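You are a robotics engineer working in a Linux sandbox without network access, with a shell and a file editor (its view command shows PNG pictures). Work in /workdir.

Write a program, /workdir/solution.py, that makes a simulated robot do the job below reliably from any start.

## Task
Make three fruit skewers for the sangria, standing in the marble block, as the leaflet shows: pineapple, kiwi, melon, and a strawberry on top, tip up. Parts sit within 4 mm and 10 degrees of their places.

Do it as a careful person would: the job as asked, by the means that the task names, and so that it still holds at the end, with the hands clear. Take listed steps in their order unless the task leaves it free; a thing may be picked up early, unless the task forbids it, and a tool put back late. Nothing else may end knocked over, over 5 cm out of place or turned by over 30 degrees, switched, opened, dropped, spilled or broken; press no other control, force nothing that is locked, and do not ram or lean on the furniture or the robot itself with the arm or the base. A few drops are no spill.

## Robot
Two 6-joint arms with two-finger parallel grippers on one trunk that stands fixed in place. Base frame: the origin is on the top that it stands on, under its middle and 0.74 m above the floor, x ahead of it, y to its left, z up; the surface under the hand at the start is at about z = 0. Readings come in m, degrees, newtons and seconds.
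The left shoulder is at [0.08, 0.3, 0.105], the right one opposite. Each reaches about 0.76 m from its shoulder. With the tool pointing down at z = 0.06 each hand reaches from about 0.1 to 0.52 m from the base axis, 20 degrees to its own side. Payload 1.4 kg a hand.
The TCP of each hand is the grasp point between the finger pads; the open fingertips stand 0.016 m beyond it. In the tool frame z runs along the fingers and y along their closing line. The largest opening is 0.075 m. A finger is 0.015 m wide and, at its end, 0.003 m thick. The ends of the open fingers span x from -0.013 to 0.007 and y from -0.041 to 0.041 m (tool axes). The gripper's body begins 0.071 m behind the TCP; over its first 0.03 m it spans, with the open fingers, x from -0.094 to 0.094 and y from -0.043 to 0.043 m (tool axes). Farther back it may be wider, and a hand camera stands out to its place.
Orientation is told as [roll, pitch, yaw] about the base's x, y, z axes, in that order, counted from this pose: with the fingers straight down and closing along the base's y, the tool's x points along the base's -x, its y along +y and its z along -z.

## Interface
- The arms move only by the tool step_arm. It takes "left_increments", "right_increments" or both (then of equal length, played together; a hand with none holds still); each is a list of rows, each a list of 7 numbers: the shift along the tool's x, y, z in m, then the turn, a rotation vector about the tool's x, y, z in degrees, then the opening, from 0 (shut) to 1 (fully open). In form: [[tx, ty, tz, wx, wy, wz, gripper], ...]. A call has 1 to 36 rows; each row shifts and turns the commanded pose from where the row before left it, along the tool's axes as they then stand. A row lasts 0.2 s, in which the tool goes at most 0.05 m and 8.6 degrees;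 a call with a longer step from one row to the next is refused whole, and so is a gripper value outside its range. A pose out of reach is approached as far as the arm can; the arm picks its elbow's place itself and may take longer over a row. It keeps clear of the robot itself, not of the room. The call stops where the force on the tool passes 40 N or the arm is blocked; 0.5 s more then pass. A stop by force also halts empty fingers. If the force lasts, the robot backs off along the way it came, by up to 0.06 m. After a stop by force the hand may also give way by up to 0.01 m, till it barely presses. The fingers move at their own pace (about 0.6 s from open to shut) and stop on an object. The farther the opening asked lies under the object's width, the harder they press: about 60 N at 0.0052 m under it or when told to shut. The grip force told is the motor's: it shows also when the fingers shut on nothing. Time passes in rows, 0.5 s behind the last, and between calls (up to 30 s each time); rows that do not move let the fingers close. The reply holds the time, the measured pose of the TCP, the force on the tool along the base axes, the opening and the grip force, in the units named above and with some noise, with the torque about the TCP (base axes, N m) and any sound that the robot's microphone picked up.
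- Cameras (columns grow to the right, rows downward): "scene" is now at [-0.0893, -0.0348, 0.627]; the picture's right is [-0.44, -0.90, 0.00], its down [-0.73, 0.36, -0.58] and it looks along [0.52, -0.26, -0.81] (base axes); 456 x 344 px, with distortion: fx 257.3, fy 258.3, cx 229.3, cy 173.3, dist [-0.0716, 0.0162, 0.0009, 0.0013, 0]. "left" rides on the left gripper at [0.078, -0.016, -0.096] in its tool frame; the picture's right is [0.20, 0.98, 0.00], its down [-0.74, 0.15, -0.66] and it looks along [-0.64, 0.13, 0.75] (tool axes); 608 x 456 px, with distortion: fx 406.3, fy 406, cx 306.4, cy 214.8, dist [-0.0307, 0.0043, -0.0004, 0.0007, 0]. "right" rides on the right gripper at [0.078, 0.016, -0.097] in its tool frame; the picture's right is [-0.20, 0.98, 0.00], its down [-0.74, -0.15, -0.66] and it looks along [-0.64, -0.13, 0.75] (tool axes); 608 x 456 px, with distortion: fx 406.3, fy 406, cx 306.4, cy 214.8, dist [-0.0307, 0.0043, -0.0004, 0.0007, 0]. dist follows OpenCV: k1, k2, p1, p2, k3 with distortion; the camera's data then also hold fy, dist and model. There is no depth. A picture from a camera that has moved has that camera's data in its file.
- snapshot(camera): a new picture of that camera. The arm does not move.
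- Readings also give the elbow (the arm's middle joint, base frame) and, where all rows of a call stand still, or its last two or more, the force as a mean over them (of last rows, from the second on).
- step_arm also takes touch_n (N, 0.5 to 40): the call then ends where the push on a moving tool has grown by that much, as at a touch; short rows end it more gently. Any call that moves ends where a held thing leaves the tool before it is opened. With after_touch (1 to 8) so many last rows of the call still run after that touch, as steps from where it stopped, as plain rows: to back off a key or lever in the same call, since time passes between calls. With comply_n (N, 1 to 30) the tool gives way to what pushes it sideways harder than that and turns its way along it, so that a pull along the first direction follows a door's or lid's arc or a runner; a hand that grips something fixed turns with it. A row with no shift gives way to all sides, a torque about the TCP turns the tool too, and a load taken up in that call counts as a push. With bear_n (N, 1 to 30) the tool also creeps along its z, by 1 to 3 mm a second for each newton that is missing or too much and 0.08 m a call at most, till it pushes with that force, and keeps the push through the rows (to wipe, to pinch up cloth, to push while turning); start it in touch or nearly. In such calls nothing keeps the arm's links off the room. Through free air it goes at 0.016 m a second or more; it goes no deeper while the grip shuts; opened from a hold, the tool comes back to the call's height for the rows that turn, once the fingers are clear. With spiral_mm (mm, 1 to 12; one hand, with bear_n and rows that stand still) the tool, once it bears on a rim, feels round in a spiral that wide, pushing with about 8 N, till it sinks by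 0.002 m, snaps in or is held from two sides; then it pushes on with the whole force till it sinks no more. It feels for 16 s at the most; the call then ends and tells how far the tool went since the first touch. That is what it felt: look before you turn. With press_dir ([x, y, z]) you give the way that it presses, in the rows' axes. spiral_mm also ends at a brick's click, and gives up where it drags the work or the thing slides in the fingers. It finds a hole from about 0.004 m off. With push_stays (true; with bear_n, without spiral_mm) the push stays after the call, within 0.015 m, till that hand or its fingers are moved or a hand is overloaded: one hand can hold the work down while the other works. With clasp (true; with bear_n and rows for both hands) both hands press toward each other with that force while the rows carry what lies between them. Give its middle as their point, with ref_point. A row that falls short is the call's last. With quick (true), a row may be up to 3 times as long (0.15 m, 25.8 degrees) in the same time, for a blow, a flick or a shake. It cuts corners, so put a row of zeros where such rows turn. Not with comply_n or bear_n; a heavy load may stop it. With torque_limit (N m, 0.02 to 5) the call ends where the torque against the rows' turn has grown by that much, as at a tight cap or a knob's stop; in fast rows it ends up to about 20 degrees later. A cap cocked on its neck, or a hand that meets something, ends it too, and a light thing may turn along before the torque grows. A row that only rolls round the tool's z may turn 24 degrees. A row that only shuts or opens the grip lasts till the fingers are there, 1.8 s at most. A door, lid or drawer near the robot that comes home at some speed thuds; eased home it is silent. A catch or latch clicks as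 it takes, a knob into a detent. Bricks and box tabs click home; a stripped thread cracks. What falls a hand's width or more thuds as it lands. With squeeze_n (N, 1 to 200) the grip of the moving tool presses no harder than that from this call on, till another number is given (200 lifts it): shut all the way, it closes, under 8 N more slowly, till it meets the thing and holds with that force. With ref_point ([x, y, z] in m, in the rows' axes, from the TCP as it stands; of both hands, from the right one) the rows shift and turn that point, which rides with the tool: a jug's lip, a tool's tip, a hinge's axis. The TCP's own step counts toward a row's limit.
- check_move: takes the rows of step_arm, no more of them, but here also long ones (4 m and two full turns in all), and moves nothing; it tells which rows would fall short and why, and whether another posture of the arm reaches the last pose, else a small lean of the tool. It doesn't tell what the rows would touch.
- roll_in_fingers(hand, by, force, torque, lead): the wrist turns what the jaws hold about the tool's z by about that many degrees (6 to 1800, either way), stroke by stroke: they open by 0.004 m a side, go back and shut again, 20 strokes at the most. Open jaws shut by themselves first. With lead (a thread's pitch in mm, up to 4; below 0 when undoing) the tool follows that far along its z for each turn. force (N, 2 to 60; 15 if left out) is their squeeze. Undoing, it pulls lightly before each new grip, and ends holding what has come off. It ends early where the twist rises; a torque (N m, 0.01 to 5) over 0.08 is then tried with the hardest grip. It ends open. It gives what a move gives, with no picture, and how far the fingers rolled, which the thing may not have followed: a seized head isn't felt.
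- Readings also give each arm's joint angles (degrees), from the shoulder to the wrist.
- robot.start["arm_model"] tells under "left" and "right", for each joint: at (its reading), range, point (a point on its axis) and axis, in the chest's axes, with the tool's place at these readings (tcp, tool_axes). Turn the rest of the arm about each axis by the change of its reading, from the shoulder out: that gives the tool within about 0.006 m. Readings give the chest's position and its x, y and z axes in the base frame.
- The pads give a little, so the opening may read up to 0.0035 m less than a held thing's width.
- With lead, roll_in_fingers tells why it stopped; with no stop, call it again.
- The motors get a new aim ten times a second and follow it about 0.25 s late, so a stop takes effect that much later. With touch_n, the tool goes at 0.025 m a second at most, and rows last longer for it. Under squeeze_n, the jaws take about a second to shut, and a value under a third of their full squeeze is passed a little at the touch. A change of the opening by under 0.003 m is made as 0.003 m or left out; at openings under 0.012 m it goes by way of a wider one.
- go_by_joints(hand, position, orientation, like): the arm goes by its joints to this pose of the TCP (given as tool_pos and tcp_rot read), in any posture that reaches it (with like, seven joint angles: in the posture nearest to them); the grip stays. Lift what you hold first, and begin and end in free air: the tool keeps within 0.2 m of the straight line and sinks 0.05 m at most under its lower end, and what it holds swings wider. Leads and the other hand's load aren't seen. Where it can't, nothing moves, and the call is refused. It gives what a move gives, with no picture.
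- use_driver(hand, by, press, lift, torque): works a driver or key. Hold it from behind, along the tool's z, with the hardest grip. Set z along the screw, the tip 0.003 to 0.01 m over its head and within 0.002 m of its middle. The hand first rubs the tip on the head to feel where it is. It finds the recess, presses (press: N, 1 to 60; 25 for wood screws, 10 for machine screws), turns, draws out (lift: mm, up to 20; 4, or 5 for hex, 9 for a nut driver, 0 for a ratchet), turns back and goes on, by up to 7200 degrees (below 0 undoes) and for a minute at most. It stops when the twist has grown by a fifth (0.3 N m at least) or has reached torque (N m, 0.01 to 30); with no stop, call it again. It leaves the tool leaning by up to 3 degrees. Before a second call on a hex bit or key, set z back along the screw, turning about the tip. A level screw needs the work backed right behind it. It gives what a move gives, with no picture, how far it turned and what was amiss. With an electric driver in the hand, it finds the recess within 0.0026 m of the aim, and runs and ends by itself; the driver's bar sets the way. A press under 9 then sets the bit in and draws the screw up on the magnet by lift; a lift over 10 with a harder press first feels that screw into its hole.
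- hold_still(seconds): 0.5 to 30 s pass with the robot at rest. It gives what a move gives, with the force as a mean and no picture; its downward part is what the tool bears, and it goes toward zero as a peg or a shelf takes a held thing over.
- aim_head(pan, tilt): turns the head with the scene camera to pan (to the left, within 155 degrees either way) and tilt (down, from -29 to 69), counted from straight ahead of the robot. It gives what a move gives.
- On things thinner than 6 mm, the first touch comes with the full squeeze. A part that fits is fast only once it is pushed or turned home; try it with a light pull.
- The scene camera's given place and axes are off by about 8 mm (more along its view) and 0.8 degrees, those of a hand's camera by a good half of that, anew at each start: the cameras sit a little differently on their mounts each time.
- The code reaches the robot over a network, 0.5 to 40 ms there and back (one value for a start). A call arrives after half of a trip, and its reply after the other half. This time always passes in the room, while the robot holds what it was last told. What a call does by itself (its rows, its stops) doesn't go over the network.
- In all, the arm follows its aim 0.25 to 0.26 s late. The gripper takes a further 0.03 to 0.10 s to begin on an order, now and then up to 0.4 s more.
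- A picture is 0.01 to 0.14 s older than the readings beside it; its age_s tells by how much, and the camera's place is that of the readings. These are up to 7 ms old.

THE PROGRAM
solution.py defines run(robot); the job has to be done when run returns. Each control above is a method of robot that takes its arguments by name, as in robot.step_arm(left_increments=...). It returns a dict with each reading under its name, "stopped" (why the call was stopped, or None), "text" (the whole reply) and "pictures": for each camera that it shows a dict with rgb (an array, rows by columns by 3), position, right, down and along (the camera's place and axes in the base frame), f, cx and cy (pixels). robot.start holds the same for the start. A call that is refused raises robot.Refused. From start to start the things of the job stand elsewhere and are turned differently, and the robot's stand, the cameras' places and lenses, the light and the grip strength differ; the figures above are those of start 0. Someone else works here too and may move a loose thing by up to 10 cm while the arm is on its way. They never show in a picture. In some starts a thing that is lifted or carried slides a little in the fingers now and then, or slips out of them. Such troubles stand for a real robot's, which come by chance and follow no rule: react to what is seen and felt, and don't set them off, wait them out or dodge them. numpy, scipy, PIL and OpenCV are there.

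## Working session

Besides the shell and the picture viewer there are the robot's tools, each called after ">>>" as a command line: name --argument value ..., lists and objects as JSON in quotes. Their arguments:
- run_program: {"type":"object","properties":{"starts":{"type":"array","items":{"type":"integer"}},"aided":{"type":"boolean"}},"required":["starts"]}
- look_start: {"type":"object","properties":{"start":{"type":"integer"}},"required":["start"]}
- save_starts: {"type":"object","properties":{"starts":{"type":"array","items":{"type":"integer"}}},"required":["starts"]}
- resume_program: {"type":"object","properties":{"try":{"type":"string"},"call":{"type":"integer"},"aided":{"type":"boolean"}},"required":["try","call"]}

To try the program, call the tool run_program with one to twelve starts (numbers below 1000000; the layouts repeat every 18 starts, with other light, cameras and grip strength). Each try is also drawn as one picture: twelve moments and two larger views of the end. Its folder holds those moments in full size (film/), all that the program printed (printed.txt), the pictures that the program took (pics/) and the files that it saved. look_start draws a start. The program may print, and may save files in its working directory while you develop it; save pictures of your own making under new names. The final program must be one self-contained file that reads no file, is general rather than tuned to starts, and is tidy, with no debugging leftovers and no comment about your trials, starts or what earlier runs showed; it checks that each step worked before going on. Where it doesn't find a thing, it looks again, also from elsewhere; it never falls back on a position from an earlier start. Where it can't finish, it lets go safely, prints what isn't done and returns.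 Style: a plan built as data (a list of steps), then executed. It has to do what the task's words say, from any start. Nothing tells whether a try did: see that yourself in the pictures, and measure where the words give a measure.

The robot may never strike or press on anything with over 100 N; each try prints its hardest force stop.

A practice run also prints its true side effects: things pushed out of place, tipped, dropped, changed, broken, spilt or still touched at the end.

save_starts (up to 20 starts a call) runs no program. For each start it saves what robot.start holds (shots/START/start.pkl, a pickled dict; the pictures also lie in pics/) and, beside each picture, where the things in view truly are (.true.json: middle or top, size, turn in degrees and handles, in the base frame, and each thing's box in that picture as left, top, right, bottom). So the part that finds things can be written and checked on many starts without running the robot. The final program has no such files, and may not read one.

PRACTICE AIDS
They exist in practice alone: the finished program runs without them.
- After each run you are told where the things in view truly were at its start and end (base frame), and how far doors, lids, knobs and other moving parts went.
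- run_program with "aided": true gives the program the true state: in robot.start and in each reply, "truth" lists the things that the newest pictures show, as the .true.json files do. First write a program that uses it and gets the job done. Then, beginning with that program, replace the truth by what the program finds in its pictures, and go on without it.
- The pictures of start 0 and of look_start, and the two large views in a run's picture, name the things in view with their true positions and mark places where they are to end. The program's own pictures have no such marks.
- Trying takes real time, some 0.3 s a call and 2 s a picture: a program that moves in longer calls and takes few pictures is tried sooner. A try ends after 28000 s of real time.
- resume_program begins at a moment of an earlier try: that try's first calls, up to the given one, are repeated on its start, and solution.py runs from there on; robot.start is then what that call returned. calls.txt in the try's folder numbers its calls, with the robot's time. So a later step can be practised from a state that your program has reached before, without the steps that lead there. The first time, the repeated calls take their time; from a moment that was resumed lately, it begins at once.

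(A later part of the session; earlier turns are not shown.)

```bash
cd /workdir; cat dev/src/30_vision.py dev/src/35_topview.py
```

```text
# ---------------------------------------------------------------- vision

# Hue, its tolerance (degrees), and the saturations between which a pixel begins to count.
PAINTS = {'pineapple': (-77, 11, 0.50, 0.9), 'kiwi': (-104, 15, 0.12, 0.4),
          'melon': (-48, 12, 0.58, 0.85), 'strawberry': (-8, 20, 0.25, 0.7), 'plate': (130, 25, 0.1, 0.25)}
GREY, TABLE = np.array([0.03, -0.04]), np.array([0.26, -0.42])

Outline = namedtuple('Outline', 'pixels normals flow whole')
Fit = namedtuple('Fit', 'pose information share edges paint')


def lookup(image, pixels):
    """Bilinear samples of an image at an (m, n, 2) array of pixels."""
    return cv2.remap(image, pixels.astype(np.float32), None, cv2.INTER_LINEAR)


def blur(image, sigma):
    return cv2.GaussianBlur(image, (0, 0), sigma)


def camera_pose(data):
    return rigid(square_up([data['right'], data['down'], data['along']]), data['position'])


class Lens:
    """What a camera, whose frame is eye, would see."""

    def __init__(self, data, eye):
        self.eye, self.dist = eye, np.array(data.get('dist', np.zeros(5)), float)
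        self.focal = np.array([data['f'], data.get('fy', data['f'])], float)
        self.middle = np.array([data['cx'], data['cy']], float)
        self.size = np.array(np.shape(data['rgb'])[1::-1])

    def project(self, points):
        """Pixels of points given in the camera's axes."""
        flat = points[..., :2] / points[..., 2:].clip(1e-3)
        x, y = flat[..., 0], flat[..., 1]
        k1, k2, p1, p2, k3 = self.dist
        rr = (x * x + y * y).clip(max=3)
        radial = 1 + rr * (k1 + rr * (k2 + rr * k3))
        bent = np.stack([x * radial + 2 * p1 * x * y + p2 * (rr + 2 * x * x),
                         y * radial + 2 * p2 * x * y + p1 * (rr + 2 * y * y)], -1)
        return bent * self.focal + self.middle

    def inside(self, pixels, border=4):
        return ((pixels > border) & (pixels < self.size - 1 - border)).all(-1)

    def outline(self, shape, place, blockers, spacing=3.0):
        """The visible outline of a shape at a place, and how its pixels flow when the shape moves."""
        view = inverse(self.eye.pose) @ place
        points, tangents = [np.zeros((0, 3))], [np.zeros((0, 3))]
        for cloud in shape.drawn:
            seen = carry(view, cloud)
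            ahead = seen[:, 2] > 0.45 * norm(seen, axis=1)
            cloud, seen = cloud[ahead], seen[ahead]
            if len(cloud) < 4:
                continue
            flat = seen[:, :2] / seen[:, 2:] * self.focal
            a = cv2.convexHull(flat.astype(np.float32), returnPoints=False).ravel()
            b = np.roll(a, -1)
            ends = np.r_[0, np.cumsum(norm(flat[b] - flat[a], axis=1))]
            step = np.clip(spacing, ends[-1] / 300, ends[-1] / 12)
            along = np.arange(step / 2, ends[-1], step)
            k = np.searchsorted(ends, along) - 1
            t, a, b = (along - ends[k]) / np.diff(ends)[k], a[k], b[k]
            t = t * seen[a, 2] / (t * seen[a, 2] + (1 - t) * seen[b, 2])
            tangents.append(cloud[b] - cloud[a])
            points.append(cloud[a] + t[:, None] * tangents[-1])
        points, tangents = np.vstack(points), np.vstack(tangents)
        pixels = self.project(carry(view, points))
        shown, eye = self.inside(pixels), inverse(view)[:3, 3]
        for solid in shape.solids:
            shown[shown] = ~solid.hides(eye, points[shown], -0.3 * MM)
        for solid, where in blockers:
            relative = inverse(where) @ place
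            shown[shown] = ~solid.hides(carry(relative, eye), carry(relative, points[shown]), 0.7 * MM)
        whole, points, pixels = len(points), points[shown], pixels[shown]
        nudged = self.project(carry(view, points[:, None] + 1e-5 * np.eye(3)))
        slide = np.swapaxes(nudged - pixels[:, None], 1, 2) / 1e-5
        along = np.einsum('nij,nj->ni', slide, tangents[shown])
        normals = along[:, ::-1] * (1, -1) / norm(along, axis=1, keepdims=True)
        flow = np.concatenate([slide, np.cross(points[:, None], slide)], 2)
        flow[..., 5] *= not shape.round
        return Outline(pixels, normals, flow, whole)

    def blockers(self, shape, place, things):
        """The solids of other things that may stand between the camera and the shape."""
        eye, hull = self.eye.pose[:3, 3], np.vstack([solid.points for solid in shape.solids])
        middle = (hull.min(0) + hull.max(0)) / 2
        ray, reach = carry(place, middle) - eye, norm(hull - middle, axis=1).max() + 0.02
        found = []
        for thing in things:
            where = thing.pose
            for solid in thing.shape.solids:
                offset = carry(where, solid.centre) - eye
                nearest = ray * np.clip(offset @ ray / (ray @ ray), 0, 1)
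                if norm(offset - nearest) < solid.radius + reach and solid.distance(carry(inverse(where), eye)) > MM:
                    found.append((solid, where))
        return found


class Picture(Lens):
    """What a camera saw."""

    def __init__(self, data, eye):
        super().__init__(data, eye)
        self.rgb = blur(np.asarray(data['rgb'], np.float32), 0.7)
        self.light = self.rgb.mean(2)
        logs = np.log(self.rgb + 8)
        self.chroma = logs[..., ::2] - logs[..., 1:2] - GREY.astype(np.float32)
        self.colour = (2 * self.rgb - self.light[..., None]) / np.float32(np.sqrt(3))
        dx, dy = (cv2.Sobel(self.colour, cv2.CV_32F, *order, scale=1 / 8) for order in ((1, 0), (0, 1)))
        doubled = np.stack([(dx * dx - dy * dy).sum(2), 2 * (dx * dy).sum(2)], -1)
        self.grain = doubled / (norm(doubled, axis=2) + (0.04 * (self.light + 30)) ** 2)[..., None]
        self.maps = {}

    def paint(self, name):
        """How much each pixel (0 to 1) has the colour of the named shape."""
        if name not in self.maps:
            self.maps[name] = np.zeros_like(self.light)
            if name in PAINTS:
                hue, width, pale, full = PAINTS[name]
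                off = wrap(heading(self.chroma) - hue * DEG) / (width * DEG)
                strength = ((norm(self.chroma, axis=2) - pale) / (full - pale)).clip(0, 1)
                self.maps[name] = (np.exp(-off ** 4 / 4) * strength).astype(np.float32)
        return self.maps[name]

    def search(self, shape, outline, cov, random):
        """The likeliest change of pose within cov, by annealing a swarm over edge and colour maps."""
        values, vectors = np.linalg.eigh(cov)
        root = vectors * np.sqrt(values.clip(0))
        pixels, normals, flow = (part[::1 + len(outline.pixels) // 110] for part in outline[:3])
        flow = flow @ root
        across = np.einsum('ni,nij->nj', normals, flow)
        stiffness = across.T @ across / len(across)
        reach = float(np.sqrt(np.trace(stiffness)))
        if reach < 0.8:
            return np.zeros(6)
        doubled = np.stack([normals[:, 0] ** 2 - normals[:, 1] ** 2, 2 * normals[:, 0] * normals[:, 1]], 1)
        swarm = random.normal(0, 1.4, (int(np.clip(150 * reach, 300, 3000)), 6))
        for level in [4] * (reach > 14) + [2] * (reach > 5) + [1, 1, 0.5]:
            if (shape.name, level) not in self.maps:
                layers = np.dstack([self.grain, self.paint(shape.name)]).astype(np.float32)
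                self.maps[shape.name, level] = blur(layers, level)
            layers = self.maps[shape.name, level]
            at = pixels + (swarm @ flow.reshape(-1, 6).T).reshape(len(swarm), -1, 2)
            score = (lookup(layers, at)[..., :2] * doubled).sum(2).mean(1)
            if shape.name in PAINTS:
                score += (lookup(layers, at - 3 * normals) - lookup(layers, at + 3 * normals))[..., 2].mean(1)
            best = swarm[np.argsort(0.004 * (swarm ** 2).sum(1) - score)[:40]]
            stride = np.linalg.cholesky(np.linalg.inv(stiffness / level ** 2 + 3 * np.eye(6)))
            swarm = np.vstack([best, np.repeat(best, 20, 0) + random.normal(size=(800, 6)) @ stride.T])
        return root @ best[0]

    def edges(self, outline, reach):
        """Offset of the nearest clear edge along each normal, and whether there is one."""
        steps = np.arange(-reach - 1, reach + 1.01, 0.5)
        at = outline.pixels[:, None] + steps[:, None] * outline.normals[:, None]
        profile = lookup(self.colour, at)
        slope = norm(profile[:, 2:] - profile[:, :-2], axis=2)
        left, peak, right = slope[:, :-2], slope[:, 1:-1], slope[:, 2:]
        floor = 0.018 * (lookup(self.light, at)[:, 2:-2] + 30)
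        nx, ny = outline.normals.T[..., None]
        grain = lookup(self.grain, at[:, 2:-2])
        square = grain[..., 0] * (nx * nx - ny * ny) + grain[..., 1] * 2 * nx * ny > 0.5 * norm(grain, axis=2)
        worth = np.sqrt(peak) * np.exp(-(steps[2:-2] / reach) ** 2)
        worth *= (peak >= left) & (peak >= right) & (peak > floor) & square
        pick = np.arange(len(worth)), worth.argmax(1)
        bend = np.minimum(left - 2 * peak + right, -1e-6)[pick]
        return steps[2:-2][pick[1]] + 0.25 * ((left - right)[pick] / bend).clip(-1, 1), worth[pick] > 0

    def fit(self, shape, guess, cov, things, random):
        """Where the shape is near the guess, with the information that its edges give; None if it is hidden."""
        blockers = self.blockers(shape, guess, things)
        outline = self.outline(shape, guess, blockers)
        if len(outline.pixels) < 14:
            return None
        moved = self.search(shape, outline, cov, random)
        prior = np.diag([0] * 6 + [1 / 0.35 ** 2, 1 / 0.15 ** 2, 1 / 0.15 ** 2])
        prior[:6, :6] = np.linalg.inv(cov + spread(0.02, 0.02, 0.02, 0.02, 0.02, 0.02))
        state = np.r_[moved, 0, 0, 0]
        for reach in (4, 3, 2.5):
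            linear = state[:6].copy()
            place = guess @ pose(linear[:3], linear[3:])
            outline = self.outline(shape, place, blockers)
            if len(outline.pixels) < 14:
                return None
            offsets, found = self.edges(outline, reach)
            rows = np.c_[np.einsum('ni,nij->nj', outline.normals, outline.flow), np.ones(len(found)), outline.normals]
            offsets = offsets + rows[:, :6] @ linear
            for tolerance in (reach / 2, 1.0, 0.7, 0.6):
                weight = found / (1 + ((offsets - rows @ state) / tolerance) ** 2) / 0.7 ** 2
                data, pull = rows.T * weight @ rows, rows.T * weight @ offsets
                state = np.linalg.solve(data + prior, pull)
        matched = found & (abs(offsets - rows @ state) < 1)
        unbias = data[:6, 6:] @ np.linalg.inv(data[6:, 6:] + prior[6:, 6:])
        information, pull = data[:6, :6] - unbias @ data[6:, :6], pull[:6] - unbias @ pull[6:]
        error = np.linalg.solve(information + 1e-3 * prior[:6, :6], pull + 1e-3 * prior[:6, :6] @ state[:6])
        core = outline.pixels - 3 * outline.normals
        paint = lookup(self.paint(shape.name), core[None]).mean() if shape.name in PAINTS else 1.0
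        return Fit(guess @ pose(state[:3], state[3:6]), (information, error), matched.mean(), matched.sum(), paint)


class TopView:
    """A picture laid flat on the table, for finding things of unknown place; balls hide parts of it."""

    CELL = 5 * MM

    def __init__(self, picture, height, balls=()):
        self.picture, eye = picture, picture.eye.pose
        x, y = np.meshgrid(np.arange(-0.05, 0.66, self.CELL), np.arange(-0.85, 0.85, self.CELL), indexing='ij')
        self.points = np.stack([x, y, np.full_like(x, height)], -1)
        seen = carry(inverse(eye), self.points)
        rays, self.pixels = seen / norm(seen, axis=2, keepdims=True), picture.project(seen)
        self.valid = picture.inside(self.pixels, 0) & (rays[..., 2] > 0.5)
        for *centre, radius in balls:
            centre = carry(inverse(eye), centre)
            self.valid &= rays @ centre < np.sqrt(max(centre @ centre - radius ** 2, 0))

    def layer(self, image):
        return lookup(image.astype(np.float32), self.pixels) * self.valid

    def peaks(self, score, least, apart):
        """Cells of the local maxima, best first."""
        size = 2 * int(apart / self.CELL) + 1
        cells = np.argwhere((score >= cv2.dilate(score, np.ones((size, size)))) & (score > least) & self.valid)
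        return sorted(map(tuple, cells), key=lambda cell: -score[cell])

    def fruit(self, shape):
        """(score, point) of the blobs that have the fruit's colour and size; those on a plate score higher."""
        paint = self.layer(self.picture.paint(shape.name))
        score = blur(paint, 7 * MM / self.CELL) - 1.3 * blur(paint, 24 * MM / self.CELL)
        plate = blur(self.layer(self.picture.paint('plate')), 24 * MM / self.CELL)
        return [(score[cell] + plate[cell], self.points[cell]) for cell in self.peaks(score, 0.06, 0.025)]

    def stands(self, shape):
        """(score, pose) of the colourless bars that have the block's or the holder's size and shade."""
        picture = self.picture
        wood = self.layer(norm(picture.chroma - (TABLE - GREY), axis=2) < 0.2)
        shade = self.layer(picture.light)
        shade /= np.median(shade[wood > 0.9]) if wood.max() > 0.9 else 128
        grey = ((0.36 - self.layer(norm(picture.chroma, axis=2))) / 0.16).clip(0, 1) * self.valid
        body = grey * ((shade - 0.7) / 0.25 if shape is BLOCK else (0.85 - shade) / 0.3).clip(0, 1)
        half = shape.solids[0].points.max(0)[:2]
        grid = np.stack(np.meshgrid(*[np.arange(-30, 31) * self.CELL] * 2, indexing='ij'), -1)
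        yaws, scores = np.arange(0, 180, 6) * DEG, []
        for yaw in yaws:
            beyond = (abs(grid @ pose(turn=yaw * UP)[:2, :2]) - half).max(2)
            inner, outer = (mask / mask.sum() for mask in (beyond < 0, (beyond > 0.012) & (beyond < 0.032)))
            scores.append(cv2.filter2D(body, -1, inner - 0.7 * outer) + 0.3 * cv2.filter2D(wood, -1, outer - inner))
        best, turn = np.max(scores, 0), yaws[np.argmax(scores, 0)]
        return [(best[cell], pose(self.points[cell] * (1, 1, 0), turn[cell] * UP))
                for cell in self.peaks(best, 0.3, 0.06)]
```

```bash
cd /workdir; cat dev/src/40_arm.py dev/src/50_space.py
```

```text
# ---------------------------------------------------------------- arms

JOINTS = [0, 1, 3, 4, 5, 6]
DEAD_BAND = np.array([0.27, 0.13, 0.56, 0.42, 0.48, 0.33]) * DEG
BAND_PER_TORQUE = np.array([0, 0.085, 0, 0, 0, 0]) * DEG
SLACK = 0.12 * DEG
FULL_OPENING = 75 * MM
LINK_RADIUS = 0.04
PARKED = np.radians([-128, 22, 57, 72, 90, 0])
GRIPPED, SLID = spread(0.8, 0.3, 0.6, 1.5, 2.5, 2), spread(3, 0.6, 3, 4, 10, 4)

Body = namedtuple('Body', 'shape pose')


def chain(steps, angles):
    """Frames of the six links and the tool, for joint angles (..., 6)."""
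    spin = np.zeros(angles.shape + (4, 4)) + np.eye(4)
    spin[..., 0, 0] = spin[..., 1, 1] = np.cos(angles)
    spin[..., 1, 0] = np.sin(angles)
    spin[..., 0, 1] = -spin[..., 1, 0]
    frames = np.zeros(angles.shape[:-1] + (7, 4, 4))
    frames[..., :6, :, :] = steps[:6] @ spin
    frames[..., 6, :, :] = steps[6]
    for i in range(1, 7):
        frames[..., i, :, :] = frames[..., i - 1, :, :] @ frames[..., i, :, :]
    return frames


def joint_jacobian(frames, point=None):
    """Shift of a point (the TCP if none is given) and turn of the tool, per joint angle."""
    point = frames[..., 6:, :3, 3] if point is None else point
    axes = frames[..., :6, :3, 2]
    return np.swapaxes(np.concatenate([np.cross(axes, point - frames[..., :6, :3, 3]), axes], -1), -1, -2)


def gap(T, goal):
    """Shift and turn from pose(s) T to the goal, in the room's axes."""
    turn = rotation_vector(goal[..., :3, :3] @ np.swapaxes(T[..., :3, :3], -1, -2))
    return np.concatenate([goal[..., :3, 3] - T[..., :3, 3], turn], -1)


def link_centres(frames):
    """Centres of the balls that stand for an arm's links, from the shoulder to the wrist."""
    joints, share = frames[..., :3, 3], np.linspace(0, 1, 8)[:, None]
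    links = [joints[..., k:k + 1, :] * (1 - share) + joints[..., k + 1:k + 2, :] * share for k in (1, 2)]
    return np.concatenate(links + [joints[..., 4:6, :]], -2)


class Kinematics:
    """One arm as its readings describe it (nominal), and as the belief corrects it."""

    def __init__(self, belief, start, side):
        self.belief, self.side = belief, side
        model = start['arm_model'][side]
        chest = rigid(square_up(start['chest axes']), start['chest position'])
        self.zero = np.radians(model['at'])[JOINTS]
        self.low, self.high = np.radians(model['range'])[JOINTS].T
        homes = [rigid(Rotation.align_vectors([model['axis'][j]], [UP])[0].as_matrix(), model['point'][j])
                 for j in JOINTS]
        homes = chest @ np.array(homes + [rigid(square_up(model['tool_axes']), model['tcp'])])
        self.steps = inverse(np.vstack([[np.eye(4)], homes[:-1]])) @ homes
        self.shoulder, self.sense = homes[0, :3, 3], np.sign(homes[0, 2, 2])
        column = [(0, 0, z, 0.05) for z in (0.02, 0.06)] + [(0, y, -0.04, 0.06) for y in (-0.08, -0.045, 0.045, 0.08)]
        self.base = np.array(column) + (*self.shoulder[:2], 0, 0)
        self.links = [Frame(belief, self.steps[0], spread(3, 3, 2.2, 0.7, 0.7, 1.5))]
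        self.links += [Frame(belief, step, spread(0, 0, 0, 0.15, 0.15, offset))
                       for step, offset in zip(self.steps[1:], (1.2, 1.2, 2.5, 1.5, 2.8))]
        errors = [((0, 0, 0, 0.5, 0.3, 0), (0, 0.05, 0.05, 0.2, 0.3, 0.3)),
                  ((-0.12, -0.02, -0.01, -0.02, -0.05, -0.03), (0.06, 0.04, 0.04, 0.04, 0.05, 0.05)),
                  ((0,) * 6, (0, 0.02, 0.02, 0.06, 0.1, 0.05)), ((0,) * 6, (0.04,) * 6)]
        self.errors = [Unknown(belief, np.radians(mean), np.diag(np.radians(sigma) ** 2)) for mean, sigma in errors]
        self.flex, self.play, self.droop, self.jitter = self.errors
        corners = box((-40, 40), (-40, 40), (-35, 35))
        self.upper_arm = Shape('arm', [Solid(np.vstack([corners, corners + self.steps[2, :3, 3]]))], *[None] * 5)
        self.slack, self.q = np.zeros(6), self.angles(start)
        mount = inverse(self.nominal(self.q)) @ camera_pose(start['pictures'][side])
        self.eye = Frame(belief, mount, spread(3, 3, 4, 0.4, 0.4, 0.4), self)

    def nominal(self, q):
        return chain(self.steps, q - self.zero)[..., 6, :, :]

    def angles(self, reply):
        """Joint angles, made finer with the tool's read pose."""
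        q = np.radians(reply[self.side + '_joint angles'])[JOINTS]
        turned = Rotation.from_euler('xyz', reply[self.side + '_tcp_rot'], degrees=True).as_matrix()
        read = rigid(turned @ pointing(0, 0), reply[self.side + '_tool_pos'])
        frames, weight = chain(self.steps, q - self.zero), 1 / np.repeat([0.1 * MM, 0.04 * DEG], 3)
        rows = np.vstack([joint_jacobian(frames) * weight[:, None], np.eye(6) / (0.035 * DEG)])
        return q + np.linalg.lstsq(rows, np.r_[gap(frames[6], read) * weight, np.zeros(6)], rcond=None)[0]

    def causes(self, q):
        """What each joint's error grows with: gravity's torque, the last motion, the side it hangs on."""
        frames = chain(self.steps, q - self.zero)
        axes, points = frames[..., :6, :2, 2], frames[..., :6, :2, 3]
        hand = (frames[..., 6, :2, :] @ (-0.04, 0, -0.09, 1))[..., None, :]
        centres = np.concatenate([points[..., :1, :], (points[..., 1:3, :] + points[..., 2:4, :]) / 2,
                                  points[..., 4:, :], hand], -2)
        weights = np.triu(np.tile([0, 1.3, 1.0, 0.45, 0.35, 0.6], (6, 1))) * 9.81
        lever = weights @ centres - weights.sum(1)[:, None] * points
        torque = lever[..., 0] * axes[..., 1] - lever[..., 1] * axes[..., 0]
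        return torque, self.slack, np.tanh(torque / 0.05), 1.0

    def frames(self, q):
        """True frames of the links and the tool at the readings q."""
        slip = sum(error.value * cause for error, cause in zip(self.errors, self.causes(q)))
        return chain(np.array([link.value for link in self.links] + [self.steps[6]]), q + slip - self.zero)

    def tool(self, q):
        return self.frames(q)[..., 6, :, :]

    @property
    def pose(self):
        return self.tool(self.q)

    @property
    def balls(self):
        return np.vstack([self.base, np.pad(link_centres(self.frames(self.q)), ((0, 0), (0, 1)), constant_values=LINK_RADIUS)])

    @property
    def limb(self):
        """The upper arm, which may stand in the way of the hand's camera."""
        return Body(self.upper_arm, self.frames(self.q)[1])

    def twists(self):
        frames, out = self.frames(self.q), np.zeros((6, len(self.belief.cov)))
        for link, before in zip(self.links, [np.eye(4), *frames]):
            out[:, link.slot] = adjoint(before @ link.value)
        turning = joint_jacobian(frames, np.zeros(3))
        for error, cause in zip(self.errors, self.causes(self.q)):
            out[:, error.slot] = turning * cause
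        return out

    def solve(self, goals, seed=None):
        """Readings that put the tool at the goals, and how far (rad) they stay inside the joints' ranges."""
        if seed is None:
            seed = np.zeros(goals.shape[:-2] + (6,)) + np.radians([0, 20, 85, 50, 90, 0])
            seed[..., 0] = self.sense * heading(goals[..., :3, 3] - 0.06 * goals[..., :3, 2] - self.shoulder)
        shape, weight = goals.shape[:-2], np.array([1, 1, 1, 0.2, 0.2, 0.2])
        q, goals = (seed + np.zeros(shape + (6,))).reshape(-1, 6), goals.reshape(-1, 4, 4)
        missed, busy = np.ones(len(q)), np.ones(len(q), bool)
        for count in range(24):
            frames = self.frames(q[busy])
            error = gap(frames[:, 6], goals[busy]) * weight
            rows = np.swapaxes(joint_jacobian(frames), 1, 2) * weight
            step = np.linalg.solve(rows @ np.swapaxes(rows, 1, 2) + 1e-5 * np.eye(6), rows @ error[..., None])[..., 0]
            q[busy] = np.clip(q[busy] + step / (abs(step).max(1, keepdims=True) / 0.5).clip(1), self.low, self.high)
            before, missed[busy] = missed.copy(), norm(error, axis=1)
            busy &= (missed > 2e-5) & ((count < 7) | (missed < 0.95 * before))
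            if not busy.any():
                break
        room = np.where(missed < 2e-4, np.minimum(q - self.low, self.high - q).min(1), -1)
        return q.reshape(shape + (6,)), room.reshape(shape)

    def bearing(self, tool, point):
        """Yaw of a tool pose, counted from the way from the shoulder to a point, and its tilt."""
        return wrap(heading(tool[:3, 1]) - np.pi / 2 - heading(point - self.shoulder)), np.arcsin(-tool[2, 0])

    def passed(self, q):
        """Note that the joints went to q; their slack follows."""
        self.slack, self.q = np.clip(self.slack + (q - self.q) / SLACK, -1, 1), q
        self.jitter.value = np.zeros(6)
        self.jitter.forget(self.jitter.doubt)


class Arm(Kinematics):
    """Moves one arm. A joint stops a dead band short of its command, so commands lead by that much."""

    def __init__(self, robot, belief, side):
        super().__init__(belief, robot.start, side)
        self.robot, self.command, self.grip = robot, self.q, 1.0
        self.hand = Thing(belief, None, np.eye(4), np.zeros((6, 6)), self)
        self.lens = Lens(robot.start['pictures'][side], self.eye)
        self.load, self.calibrated, self.anchored = None, False, False
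        self.note(robot.start)

    def note(self, reply):
        self.passed(self.angles(reply))
        self.opening, self.squeeze = reply[self.side + '_opening'], reply[self.side + '_grasp_force']
        self.hand.shape = hand_shape(round(self.opening / MM, 1))

    def anchor(self):
        """Rows count from the commanded pose; make that known by sending the arm to where it is."""
        if self.anchored:
            return
        here, self.command = self.nominal(self.q), self.q
        angles = Rotation.from_matrix(here[:3, :3] @ pointing(0, 0)).as_euler('xyz', degrees=True)
        try:
            self.note(self.robot.go_by_joints(hand=self.side, position=here[:3, 3].tolist(), orientation=angles.tolist(),
                                              like=np.degrees(np.insert(self.q, 2, 0)).tolist()))
        except self.robot.Refused:
            pass
        self.anchored = True

    def step(self, rows, **options):
        rows = np.c_[rows[:, :3], rows[:, 3:] / DEG, np.full(len(rows), self.grip)]
        reply = self.robot.step_arm(**{self.side + '_increments': rows.tolist()}, **options)
        self.note(reply)
        halted = reply['stopped'] or 'out of reach' in reply['text']
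        self.anchored &= not halted
        if self.load and not self.grips(self.load.shape):
            raise Trouble(f'the {self.load.shape.name} slipped out of the fingers')
        if halted:
            raise Trouble(f'the {self.side} arm was stopped: {reply["stopped"] or "out of reach"}')

    def send(self, commands):
        for first in range(0, len(commands), 36):
            part = commands[first:first + 36]
            poses = self.nominal(np.vstack([self.command, part]))
            self.command = part[-1]
            self.step(change(poses[:-1], poses[1:]))

    def sample(self, path, spacing, eased=False):
        """Points along straight joint-space legs, so spaced that no part of the hand moves farther between two."""
        fine = np.vstack([np.linspace(a, b, 2 + int(abs(b - a).max() / 0.1))[1:] for a, b in zip(path, path[1:])])
        fine = np.vstack([path[0], fine])
        poses = self.nominal(fine)
        steps = change(poses[:-1], poses[1:])
        sizes = np.max([norm(steps[:, :3], axis=1), 0.3 * norm(steps[:, 3:], axis=1),
                        0.2 * abs(np.diff(fine, axis=0)).max(1)], 0)
        ends = np.r_[0, np.cumsum(sizes + 1e-9)]
        share = np.linspace(0, 1, 2 + int(ends[-1] / spacing * (1.35 if eased else 1)))
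        along = ends[-1] * (0.3 * share + 0.7 * share ** 2 * (3 - 2 * share) if eased else share)
        return np.stack([np.interp(along, ends, joint) for joint in fine.T], 1), along

    def band(self, q):
        return DEAD_BAND + BAND_PER_TORQUE * abs(self.causes(q)[0])

    def catch_up(self, ways):
        """Joints that were just moving (the given ways) trail by their dead band; that shows where the command lies."""
        drift = self.q + ways * self.band(self.q) - self.command
        self.command = self.command + 0.7 * abs(ways) * drift.clip(-0.5 * DEG, 0.5 * DEG)

    def follow(self, legs, stride=0.033):
        """Move through legs (lists of readings), and all but rest at the end of each."""
        self.anchor()
        commands, command, last, travel = [], self.command, self.q, np.zeros(6)
        for leg in legs:
            path = self.sample([self.q, *leg], stride, eased=True)[0][1:]
            for q, band in zip(path, self.band(path)):
                step = (q - last) * (abs(q - last) > 0.08 * DEG)
                command = np.where(step, q + band * np.sign(step), command)
                last, travel = last + step, travel * (travel * step >= 0) + step
                commands.append(command)
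                self.passed(q)
            commands.append(command)
        slack = self.slack
        self.send(np.array(commands))
        self.slack = slack
        self.catch_up(np.sign(travel) * (abs(travel) > DEG))

    def straight(self, goal):
        """Readings along the straight line of the tool to the goal."""
        start = self.pose
        step = change(start, goal)
        count = 2 + int(max(norm(step[:3]) / 0.006, norm(step[3:]) / 0.03))
        share = np.linspace(0, 1, count)[1:, None]
        path, room = self.solve(start @ pose(share * step[:3], share * step[3:]), self.q)
        if room.min() < 0.2 * DEG:
            raise NoWay(f'the {self.side} arm cannot follow a straight line there')
        return path

    def nudge(self, turns):
        """Turn a little the joints that have non-zero entries."""
        self.anchor()
        ways, before = np.sign(turns), self.q
        lacking = (self.band(self.q) - (self.command - self.q) * ways).clip(0)
        backlash = self.play.value * (ways - self.slack) * abs(ways)
        self.send((self.command + turns - backlash + ways * lacking)[None])
        self.catch_up(ways * ((self.q - before) * ways > 0.1 * DEG))

    def settle(self, goal, point, tolerance, free=UP):
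        """Bring a point of the tool to where it is at the goal, with few joints; errors along free count less."""
        weight = np.diag([1, 1, 1, 0.012, 0.012, 0.012])
        weight[:3, :3] -= 0.7 * np.outer(free, free)
        for _ in range(8):
            frames = self.frames(self.q)
            error = weight @ gap(frames[6] @ pose(point), goal @ pose(point))
            if norm(error[:3]) < tolerance:
                break
            rows = weight @ joint_jacobian(frames, carry(frames[6], point))
            used = np.array(list(product((0, 1), repeat=6))[1:])
            parts = rows.T * used[..., None]
            turns = np.linalg.solve(parts @ np.swapaxes(parts, 1, 2) + 2e-5 * np.eye(6), parts @ error[:, None])[..., 0]
            taut = (self.command - self.q) * np.sign(turns) > 0.7 * self.band(self.q)
            scatter = used * np.where(taut, 0.08, 0.16) * DEG * norm(rows, axis=0)
            best = turns[norm(np.c_[turns @ rows.T - error, scatter, 0.0045 * turns], axis=1).argmin()]
            self.nudge(best / max(1, abs(best).max() / (2 * DEG)))

    def open(self, width):
        """Set the fingers to a width; as long as they press on something, their squeeze stays limited."""
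        options = {'squeeze_n': 200} if self.grip else {}
        self.grip = min(width / FULL_OPENING, 1.0)
        self.step(np.zeros((1, 6)), **options)

    def shut(self, force):
        self.grip = 0.0
        self.step(np.zeros((1, 6)), squeeze_n=force)
        self.step(np.zeros((2, 6)))

    def grips(self, shape):
        """Whether the fingers press on something as wide as the shape."""
        return self.squeeze > 0.5 and max(0.8 * shape.width - 2 * MM, 1.5 * MM) < self.opening < shape.width + 3 * MM

    def hold(self, thing, height, pad):
        """Note that the fingers have shut on a thing; they centre the point at this height of its axis."""
        place = inverse(self.pose) @ thing.pose
        place[1, 3] -= carry(place, height * UP)[1]
        about = adjoint(inverse(place) @ pose(pad))
        thing.put(place, about @ SLID @ about.T, self)
        thing.forget(about @ GRIPPED @ about.T)
        self.load = thing


# ---------------------------------------------------------------- clearances and routes

HAND_BACK = [Solid(box((-80, 35), (-36, 36), (-101, -150))), Solid(box((-115, 35), (-36, 36), (-135, -200))),
             Solid(box((-10, 80), (-16, 16), (-104, -122)))]
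CAMERA = box((-19, 19), (-17, 17), (-30, 3))
POLE = np.array([(-0.25 * z, 0, z, 0.045) for z in np.arange(0, 0.5, 0.035)])
LEAFLET_LEAN = 28 * DEG


class Space:
    """The room for one arm, with its fingers at an opening and the balls of a load (tool axes) between them.

    Clearances have three columns: from things, from the table, and of the hand's camera from its own arm.
    """

    def __init__(self, arm, obstacles, wall, opening, load=np.zeros((0, 4))):
        self.arm, self.obstacles, self.wall, self.load = arm, obstacles, wall, load
        self.solids = hand_shape(round(opening / MM)).solids + HAND_BACK + [Solid(carry(arm.eye.value, CAMERA))]
        self.corners = np.vstack([solid.points for solid in self.solids])
        self.margin = np.array([0.018, 0.04, 0.004] if arm.calibrated else [0.035, 0.06, 0.004])

    def clearance(self, q):
        frames, balls = self.arm.frames(q), np.vstack([self.obstacles, self.arm.base])
        tool, links = frames[:, 6], link_centres(frames)
        local = carry(inverse(tool), balls[:, :3])
        close = norm(local - (-0.02, 0, -0.08), axis=2) < 0.22
        points, gaps = local[close], np.full(close.shape, 0.2)
        gaps[close] = np.min([solid.distance(points) for solid in self.solids]
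                             + [(cdist(points, self.load[:, :3]) - self.load[:, 3]).min(1, initial=0.2)], 0)
        link_gaps = cdist(links.reshape(-1, 3), self.obstacles[:, :3]) - self.obstacles[:, 3] - LINK_RADIUS
        outer = np.concatenate([carry(tool, self.corners), carry(tool, self.load[:, :3]) - self.load[:, 3:] * UP], 1)
        wall_gaps = (self.wall - outer[..., 0]) * np.cos(LEAFLET_LEAN) + outer[..., 2] * np.sin(LEAFLET_LEAN)
        things = np.min([(gaps - balls[:, 3]).min(1), link_gaps.reshape(len(q), -1).min(1), wall_gaps.min(1)], 0)
        camera = carry(tool, carry(self.arm.eye.value, [(0, 0, -0.013)]))
        return np.c_[things, outer[..., 2].min(1) - PLATE_FLOOR, norm(links[:, :8] - camera, axis=2).min(1) - 0.08]

    def rate(self, poses, least):
        """Readings for each row of tool poses and its cost: infinite if it is out of reach or less clear than least."""
        q, room = self.arm.solve(poses)
        room, clear = room.min(1), np.full((len(q), 3), -1.0)
        reached = room > 1.2 * DEG
        if reached.any():
            clear[reached] = self.clearance(q[reached].reshape(-1, 6)).reshape(reached.sum(), -1, 3).min(1)
        cost = (1 - np.c_[room, clear[:, ::2]] / (12 * DEG, 0.03, 0.02)).clip(0) ** 2 @ (2, 3, 2)
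        cost += 0.5 * (q[:, -1, 4] - np.pi / 2) ** 2 + 0.3 * q[:, -1, 5] ** 2
        return q, np.where((clear > (least, MM, 0)).all(1), cost, np.inf)

    def route(self, goal, random):
        """Corners of a short path to the goal that keeps the margin, or near its ends as much as they allow."""
        arm, ends = self.arm, np.array([self.arm.q, goal])
        end_poses, end_gaps = arm.tool(ends), self.clearance(ends) - 1.5 * MM

        def free_part(a, b):
            """How far the straight way from a to b is free, and whether that is all of it."""
            q = arm.sample([a, b], 0.008)[0]
            tools = arm.tool(q)
            apart = np.stack([norm(change(end, tools) * (1, 1, 1, 0.1, 0.1, 0.1), axis=1) for end in end_poses], 1)
            needed = np.minimum((end_gaps + (apart[..., None] - (0.025, 0, 0.025)).clip(0) * (0.2, 0.4, 0.2)).min(1), margin)
            count = (self.clearance(q) >= needed).all(1).cumprod().sum()
            return q[:count], count == len(q)

        def shortened(path):
            if len(path) == 1:
                return []
            skip = next(k for k in range(len(path) - 1, 0, -1) if k == 1 or free_part(path[0], path[k])[1])
            return [path[skip]] + shortened(path[skip:])

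        trees = [[[end]] for end in ends]
        for attempt in range(300):
            side, margin = attempt % 2, self.margin * (np.interp(attempt, (30, 130), (1, 0.45)), 1, 1)
            branch = trees[side][random.integers(len(trees[side]))]
            if attempt:
                shift = random.normal((0, 0, 1, 0, 0, 0), (0.5, 0.5, 0.4, 1.5, 1.5, 3)) * random.uniform(0.03, 0.1)
                rows = joint_jacobian(arm.frames(branch[-1]))
                target = branch[-1] + np.linalg.solve(rows.T @ rows + 1e-3 * np.eye(6), rows.T @ shift)
                steps = free_part(branch[-1], target.clip(arm.low + DEG, arm.high - DEG))[0]
                if len(steps) < 3:
                    continue
                branch = branch + [steps[-1]]
                trees[side].append(branch)
            others = trees[1 - side]
            for other in [others[-1], min(others, key=lambda other: norm(other[-1] - branch[-1]))][:len(others)]:
                if free_part(branch[-1], other[-1])[1]:
                    return shortened((branch + other[::-1])[::1 - 2 * side])
        raise NoWay(f'no free way for the {arm.side} arm')
```

```bash
cd /workdir; cat dev/src/60_scene.py
```

```text
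# ---------------------------------------------------------------- the scene

ON_TABLE, IN_SLOT = spread(12, 12, 0.2, 0.05, 0.05, 4), spread(1.5, 1.5, 0.7, 4.5, 4.5, 0)
ON_PLATE = spread(8, 8, 0.8, 0.7, 0.7, 15)
IN_HOLE, ON_SKEWER = spread(0.5, 0.5, 0.7, 1.5, 1.5, 0), spread(1.2, 1.2, 1.5, 3, 3, 12)
LEAST_SHARE = {'hand': 0.6, 'block': 0.7, 'holder': 0.5, 'skewer': 0.55}
OUTLOOKS = [(0, 0), (30, 0), (-30, 0), (0, 12), (60, 0), (-55, 8)]
CALIBRATION_VIEWS = [(0, 10, 0.32), (45, 20, 0.3), (80, 0, 0.28), (0, 35, 0.27), (-45, 25, 0.3), (-80, 5, 0.28)]


class Scene:
    """What is known of the things on the table, and the moves that serve to look at them."""

    def __init__(self, robot):
        self.robot, self.belief, self.random = robot, Belief(), np.random.default_rng(1)
        self.arms = [Arm(robot, self.belief, side) for side in ('right', 'left')]
        self.head = Frame(self.belief, np.eye(4), np.zeros((6, 6)))
        self.head_eye = Frame(self.belief, np.eye(4), spread(6, 6, 9, 0.7, 0.7, 0.7), self.head)
        self.outlook, self.outlooks = robot.start['head pan, tilt'], cycle(OUTLOOKS)
        self.block = self.holder = None
        self.loose, self.stacks, self.hints, self.wall = [], [[] for _ in HOLES], [], 1.0

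    def things(self):
        return [thing for thing in [self.block, self.holder, *self.loose, *sum(self.stacks, [])] if thing]

    def spare(self, shape):
        return [thing for thing in self.loose if thing.shape is shape]

    # ---- moving

    def space(self, arm, opening=None, load=None, without=()):
        """The room for an arm as it is, or as it would be with another opening or load (shape, place in the tool)."""
        other = self.arms[arm is self.arms[0]]
        obstacles = np.vstack([POLE, other.base] + [thing.balls for thing in self.things() if thing not in without])
        if not load and arm.load and arm.load not in without:
            load = arm.load.shape, arm.load.value
        balls = np.c_[carry(load[1], load[0].balls[:, :3]), load[0].balls[:, 3]] if load else np.zeros((0, 4))
        return Space(arm, obstacles, self.wall, opening or arm.opening, balls)

    def go(self, arm, q):
        """Take a free way to the readings q; the other arm gets out of the way first."""
        if q is not PARKED:
            self.park(self.arms[arm is self.arms[0]])
        arm.follow([[corner] for corner in self.space(arm).route(q, self.random)])

    def park(self, arm):
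        if abs(arm.q - PARKED).max() > 5 * DEG:
            self.go(arm, PARKED)

    def go_best(self, arm, goals, costs):
        """Go to the cheapest of the goals to which there is a way, and tell which that was."""
        for index in np.argsort(costs)[:4]:
            if np.isfinite(costs[index]):
                try:
                    self.go(arm, goals[index])
                    return index
                except NoWay:
                    continue
        raise NoWay(f'the {arm.side} arm cannot get there')

    def draw_back(self, arm):
        """Lift the hand a little and pull it toward its shoulder, away from whatever it may be near."""
        goal = arm.pose
        outward = (goal[:3, 3] - arm.shoulder) * (1, 1, 0)
        goal[:3, 3] -= outward * max(0, 1 - 0.25 / norm(outward))
        goal[2, 3] = 0.15
        arm.follow([arm.straight(goal)])

    def withdraw(self, arm):
        """Take the open fingers straight off what stands between them, by the way that has the most room."""
        tool = arm.pose
        ways = [tool[:3, :3] @ (np.sin(angle), 0, -np.cos(angle)) for angle in np.arange(-45, 91, 15) * DEG]
        poses = np.array([pose(np.outer((0.015, 0.03, 0.045), way)) @ tool for way in ways])
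        space = self.space(arm)
        q, costs = space.rate(poses, min(3 * MM, space.clearance(arm.q[None])[0, 0] - MM))
        if np.isfinite(costs).any():
            arm.follow([q[(costs - 100 * space.clearance(q[:, 2])[:, 0]).argmin()]], 0.015)

    def view(self, arm, wanted, point, yaw=0.0, tilt=20 * DEG, distance=0.28):
        """Point the hand's camera at a point, as nearly from the wished side as there is room for."""
        wish, latitude = np.array([yaw, tilt, distance, 0, 0]), np.array([0.5, 0.3, 0.06, 0.025, 0.03])
        strays = self.random.normal(size=(700, 5)) * np.linspace(0.1, 2.5, 700)[:, None]
        views = (wish + strays * latitude).clip((-2, -0.4, 0.17, -0.06, -0.015), (2, 1.0, 0.42, 0.06, 0.1))
        turns, lens = pointing(heading(point - arm.shoulder) + views[:, 0], views[:, 1]), arm.eye.value[:3, 3]
        rays = np.c_[np.zeros(len(views)), views[:, 3:]] + (0.06 if arm.load else 0.035) * UP - lens
        aims = lens + views[:, 2:3] * rays / norm(rays, axis=1, keepdims=True)
        space = self.space(arm)
        q, costs = space.rate(rigid(turns, point - np.einsum('nij,nj->ni', turns, aims))[:, None], space.margin[0])
        costs = 0.5 * costs + (((views - wish) / latitude) ** 2).sum(1)
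        best = np.argsort(costs)[:np.isfinite(costs).sum()]
        best = best[::1 + len(best) // 80][:24]
        hidden = [sum((1 - self.in_sight(arm, q[index, 0], thing)) ** 2 for thing in wanted) for index in best]
        self.go_best(arm, q[best, 0], costs[best] + 10 * np.array(hidden))

    # ---- looking

    def besides(self, thing):
        everything = [other for arm in self.arms for other in (arm.hand, arm.load, arm.limb) if other] + self.things()
        return [other for other in everything if other is not thing]

    def in_sight(self, arm, q, thing):
        """The share of a thing's outline that the hand's camera would see at the readings q."""
        here, arm.q = arm.q, q
        outline = arm.lens.outline(thing.shape, thing.pose, arm.lens.blockers(thing.shape, thing.pose, self.besides(thing)), 9)
        arm.q = here
        return len(outline.pixels) / max(outline.whole, 1)

    @staticmethod
    def blind_spot(picture, thing):
        """What one picture cannot tell of a thing's pose; fruit gives in a grip, so its size says little there."""
        shape = thing.shape
        ray = carry(inverse(thing.pose), picture.eye.pose[:3, 3]) - min(shape.height / 2, COLLAR) * UP
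        cov = np.diag(np.repeat([0.2 * MM, 0.2 * MM / max(shape.height, shape.width)], 3) ** 2)
        squeezed = isinstance(thing.parent, Arm) and shape.name in PAINTS
        cov[:3, :3] += np.outer(ray, ray) * (0.06 if squeezed else 0.002) ** 2
        if shape is SKEWER:
            across = np.cross(ray, UP) / norm(ray[:2])
            cov[3:, 3:] += np.outer(across, across) * DEG ** 2
        return cov

    def measure(self, picture, thing, doubting=True):
        """Find a thing in a picture and learn from it; doubting allows that it has shifted. None if it is out of sight."""
        others, jacobian, floor = self.besides(thing), thing.seen_from(picture.eye), self.blind_spot(picture, thing)
        for doubt in [share * thing.doubt for share in (0, 0.1, 1)][:3 if doubting else 1]:
            cov = jacobian @ self.belief.cov @ jacobian.T + doubt
            fit = picture.fit(thing.shape, thing.pose, 2 * (cov + floor), others, self.random)
            if fit is None:
                return None
            information, error = fit.information
            information = np.linalg.solve(np.eye(6) + information @ floor, information)
            surprise = error @ np.linalg.solve(np.eye(6) + information @ cov, information @ error)
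            self.trace(thing, fit, surprise, doubt)
            if fit.share > LEAST_SHARE.get(thing.shape.name, 0.74 - 0.25 * fit.paint) and fit.paint > 0.03 and surprise < 22:
                thing.loosen(doubt)
                self.belief.update(jacobian, information, error)
                return True
        return False

    def trace(self, *_):
        pass

    def snapshot(self, camera, eye):
        data = self.robot.snapshot(camera=camera)['pictures'][camera]
        if eye is self.head_eye:
            self.head.value = camera_pose(data)
        return Picture(data, eye)

    def look(self, arm, *wanted):
        """Take a picture with a hand's camera and measure what it shows; tells which wanted things it does not."""
        picture = self.picture = self.snapshot(arm.side, arm.eye)
        if not arm.calibrated:
            self.measure(picture, arm.hand, False)
        order = sorted({arm.load or self.block, self.block, *wanted}, key=lambda thing: (thing is not arm.load, -thing.shape.balls[:, :3].max(), thing.slot.start))
        found = {thing: self.measure(picture, thing, thing in wanted) for thing in order}
        back = inverse(arm.eye.pose)
        middles = {thing: carry(back, thing.point(thing.shape.height / 2)) for thing in self.things()}
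        shown = [thing for thing, at in middles.items() if thing not in found and picture.inside(picture.project(at))]
        for thing in sorted(shown, key=lambda thing: norm(middles[thing]))[:4]:
            self.measure(picture, thing, False)
        return [thing for thing in wanted if found[thing] is False or thing is wanted[0] and not found[thing]]

    def see(self, arm, *wanted):
        missing = self.look(arm, *wanted)
        if missing:
            raise Unseen(missing[0])

    def inspect(self, arm, wanted, point, yaw=0.0, tilt=20 * DEG, distance=0.28):
        """See things round a point; if need be, from other sides too."""
        for aside in (0, 35, -35):
            self.view(arm, wanted, point, yaw + aside * DEG, tilt, distance)
            missing = self.look(arm, *wanted)
            if not missing:
                return
        raise Unseen(missing[0])

    def unsure(self, arm, thing):
        jacobian = thing.seen_from(arm.eye)[:3]
        return np.trace(jacobian @ self.belief.cov @ jacobian.T) > (6 * MM) ** 2

    def calibrate(self, arm):
        """Learn an arm's errors from views of the block."""
        for yaw, tilt, distance in [] if arm.calibrated else CALIBRATION_VIEWS:
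            self.inspect(arm, [self.block], self.block.point(BLOCK.height), yaw * DEG, tilt * DEG, distance)
        arm.calibrated = True

    def nearest_arm(self, point):
        return min(self.arms, key=lambda arm: max(norm((point - arm.shoulder)[:2]), 0.45) - 0.08 * arm.calibrated
                   + 0.01 * norm(point - arm.shoulder))

    # ---- finding

    def glance(self, pan, tilt):
        """A picture from the head, turned so far from the middle of the work; what looks like fruit is noted."""
        for arm in self.arms:
            self.park(arm)
        self.robot.aim_head(pan=float(self.outlook[0] + pan), tilt=float(min(self.outlook[1] + tilt, 68)))
        picture = self.snapshot('scene', self.head_eye)
        top = TopView(picture, 0.02)
        self.hints += [(score, shape, point) for shape in FRUITS for score, point in top.fruit(shape)]
        return picture

    def locate(self, picture, shape, known):
        """The block or the holder as a picture shows it, or None; one that is known cannot have gone far."""
        guesses = TopView(picture, 0.7 * shape.height, np.vstack([POLE] + [arm.balls for arm in self.arms])).stands(shape)
        before, riders, best, found = np.eye(4), [], 1.35, None
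        if known:
            before, best = known.pose, 1.15
            riders = [Body(thing.shape, inverse(before) @ thing.pose) for thing in self.things() if thing.rides_on(known)]
            guesses = [(0.6, before)] + [guess for guess in guesses if norm(change(before, guess[1])[:3]) < 0.15]
        for score, guess in guesses[:8]:
            guess = guess @ pose(turn=np.pi * UP * (guess[:3, 0] @ before[:3, 0] < 0))
            others = [Body(rider.shape, guess @ rider.pose) for rider in riders] + [self.block] * (shape is HOLDER)
            fit = picture.fit(shape, guess, spread(10, 10, 3, 1, 1, 5), others, self.random)
            apart = norm(guess[:2, 3] - self.block.pose[:2, 3]) if shape is HOLDER else 0
            worth = score + fit.share - 1.5 * max(0, apart - 0.3) if fit else 0
            if worth > best:
                best, found = worth, pose(fit.pose[:3, 3] * (1, 1, 0), heading(fit.pose[:3, 0]) * UP)
        if found is None:
            return None
        if not known:
            return Thing(self.belief, shape, found, ON_TABLE)
        if norm(change(before, found) / np.sqrt(ON_TABLE.diagonal()).clip(0.01)) > 1:
            known.put(found, ON_TABLE)
        return known

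    def survey(self):
        """Find the block, and the holder as long as it is needed, with the head's camera."""
        block, holder = None, self.holder if self.holder and not self.spare(SKEWER) else None
        for outlook in OUTLOOKS:
            picture = self.glance(*outlook)
            block = block or self.locate(picture, BLOCK, self.block)
            self.block = block or self.block
            holder = holder or block and self.locate(picture, HOLDER, self.holder)
            self.holder = holder or self.holder
            if block and holder:
                self.wall = max(thing.pose[0, 3] for thing in self.things()) + 0.03
                way = block.point(0) - self.head.pose[:3, 3]
                self.outlook = np.degrees([heading(way), np.arcsin(-way[2] / norm(way))])
                return
        raise Trouble(f'the {"holder" if block else "block"} is nowhere to be seen')

    def discover(self, picture):
        """Take up the fruit that a picture shows and that is not known yet."""
        top = TopView(picture, 0.018)
        for shape in FRUITS:
            for _, point in top.fruit(shape):
                known = [thing.pose[:3, 3] for thing in self.loose]
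                if norm(point - picture.eye.pose[:3, 3]) > 0.45 or known and cdist([point], known).min() < 0.03:
                    continue
                guesses = [pose((*point[:2], PLATE_FLOOR), yaw * DEG * UP) for yaw in ([0] if shape.round else [0, 30, 60])]
                fits = [picture.fit(shape, guess, ON_PLATE, self.things(), self.random) for guess in guesses]
                fit = max(filter(None, fits), key=lambda fit: fit.share, default=None)
                if fit and fit.share > 0.75 and fit.paint > 0.25 and fit.edges > 25:
                    place = pose((*fit.pose[:2, 3], PLATE_FLOOR), heading(fit.pose[:3, 0]) * UP)
                    self.loose.append(Thing(self.belief, shape, place, ON_PLATE))
                    if not self.measure(picture, self.loose[-1]):
                        self.loose.pop()
        self.wall = max(thing.pose[0, 3] for thing in self.things()) + 0.03

    def gather(self, shape, count):
        """Look wherever a fruit of this kind may be, until so many loose ones are known."""
        for _ in range(10):
            known = [thing.pose[:3, 3] for thing in self.things()]
            self.hints = [hint for hint in self.hints if cdist([hint[2]], known).min() > 0.04 and hint[2][0] < self.wall + 0.12]
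            if len(self.spare(shape)) >= count:
                return
            hints = [(score + 0.5 * (kind is shape), *point) for score, kind, point in self.hints if kind is shape or score > 0.6]
            if not hints:
                self.glance(*next(self.outlooks))
                continue
            point = np.array(max(hints)[1:])
            self.hints = [hint for hint in self.hints if norm(hint[2] - point) > 0.04]
            arm = self.nearest_arm(point)
            self.calibrate(arm)
            try:
                self.view(arm, [], point, distance=0.3)
            except NoWay:
                continue
            self.look(arm)
            self.discover(self.picture)
```

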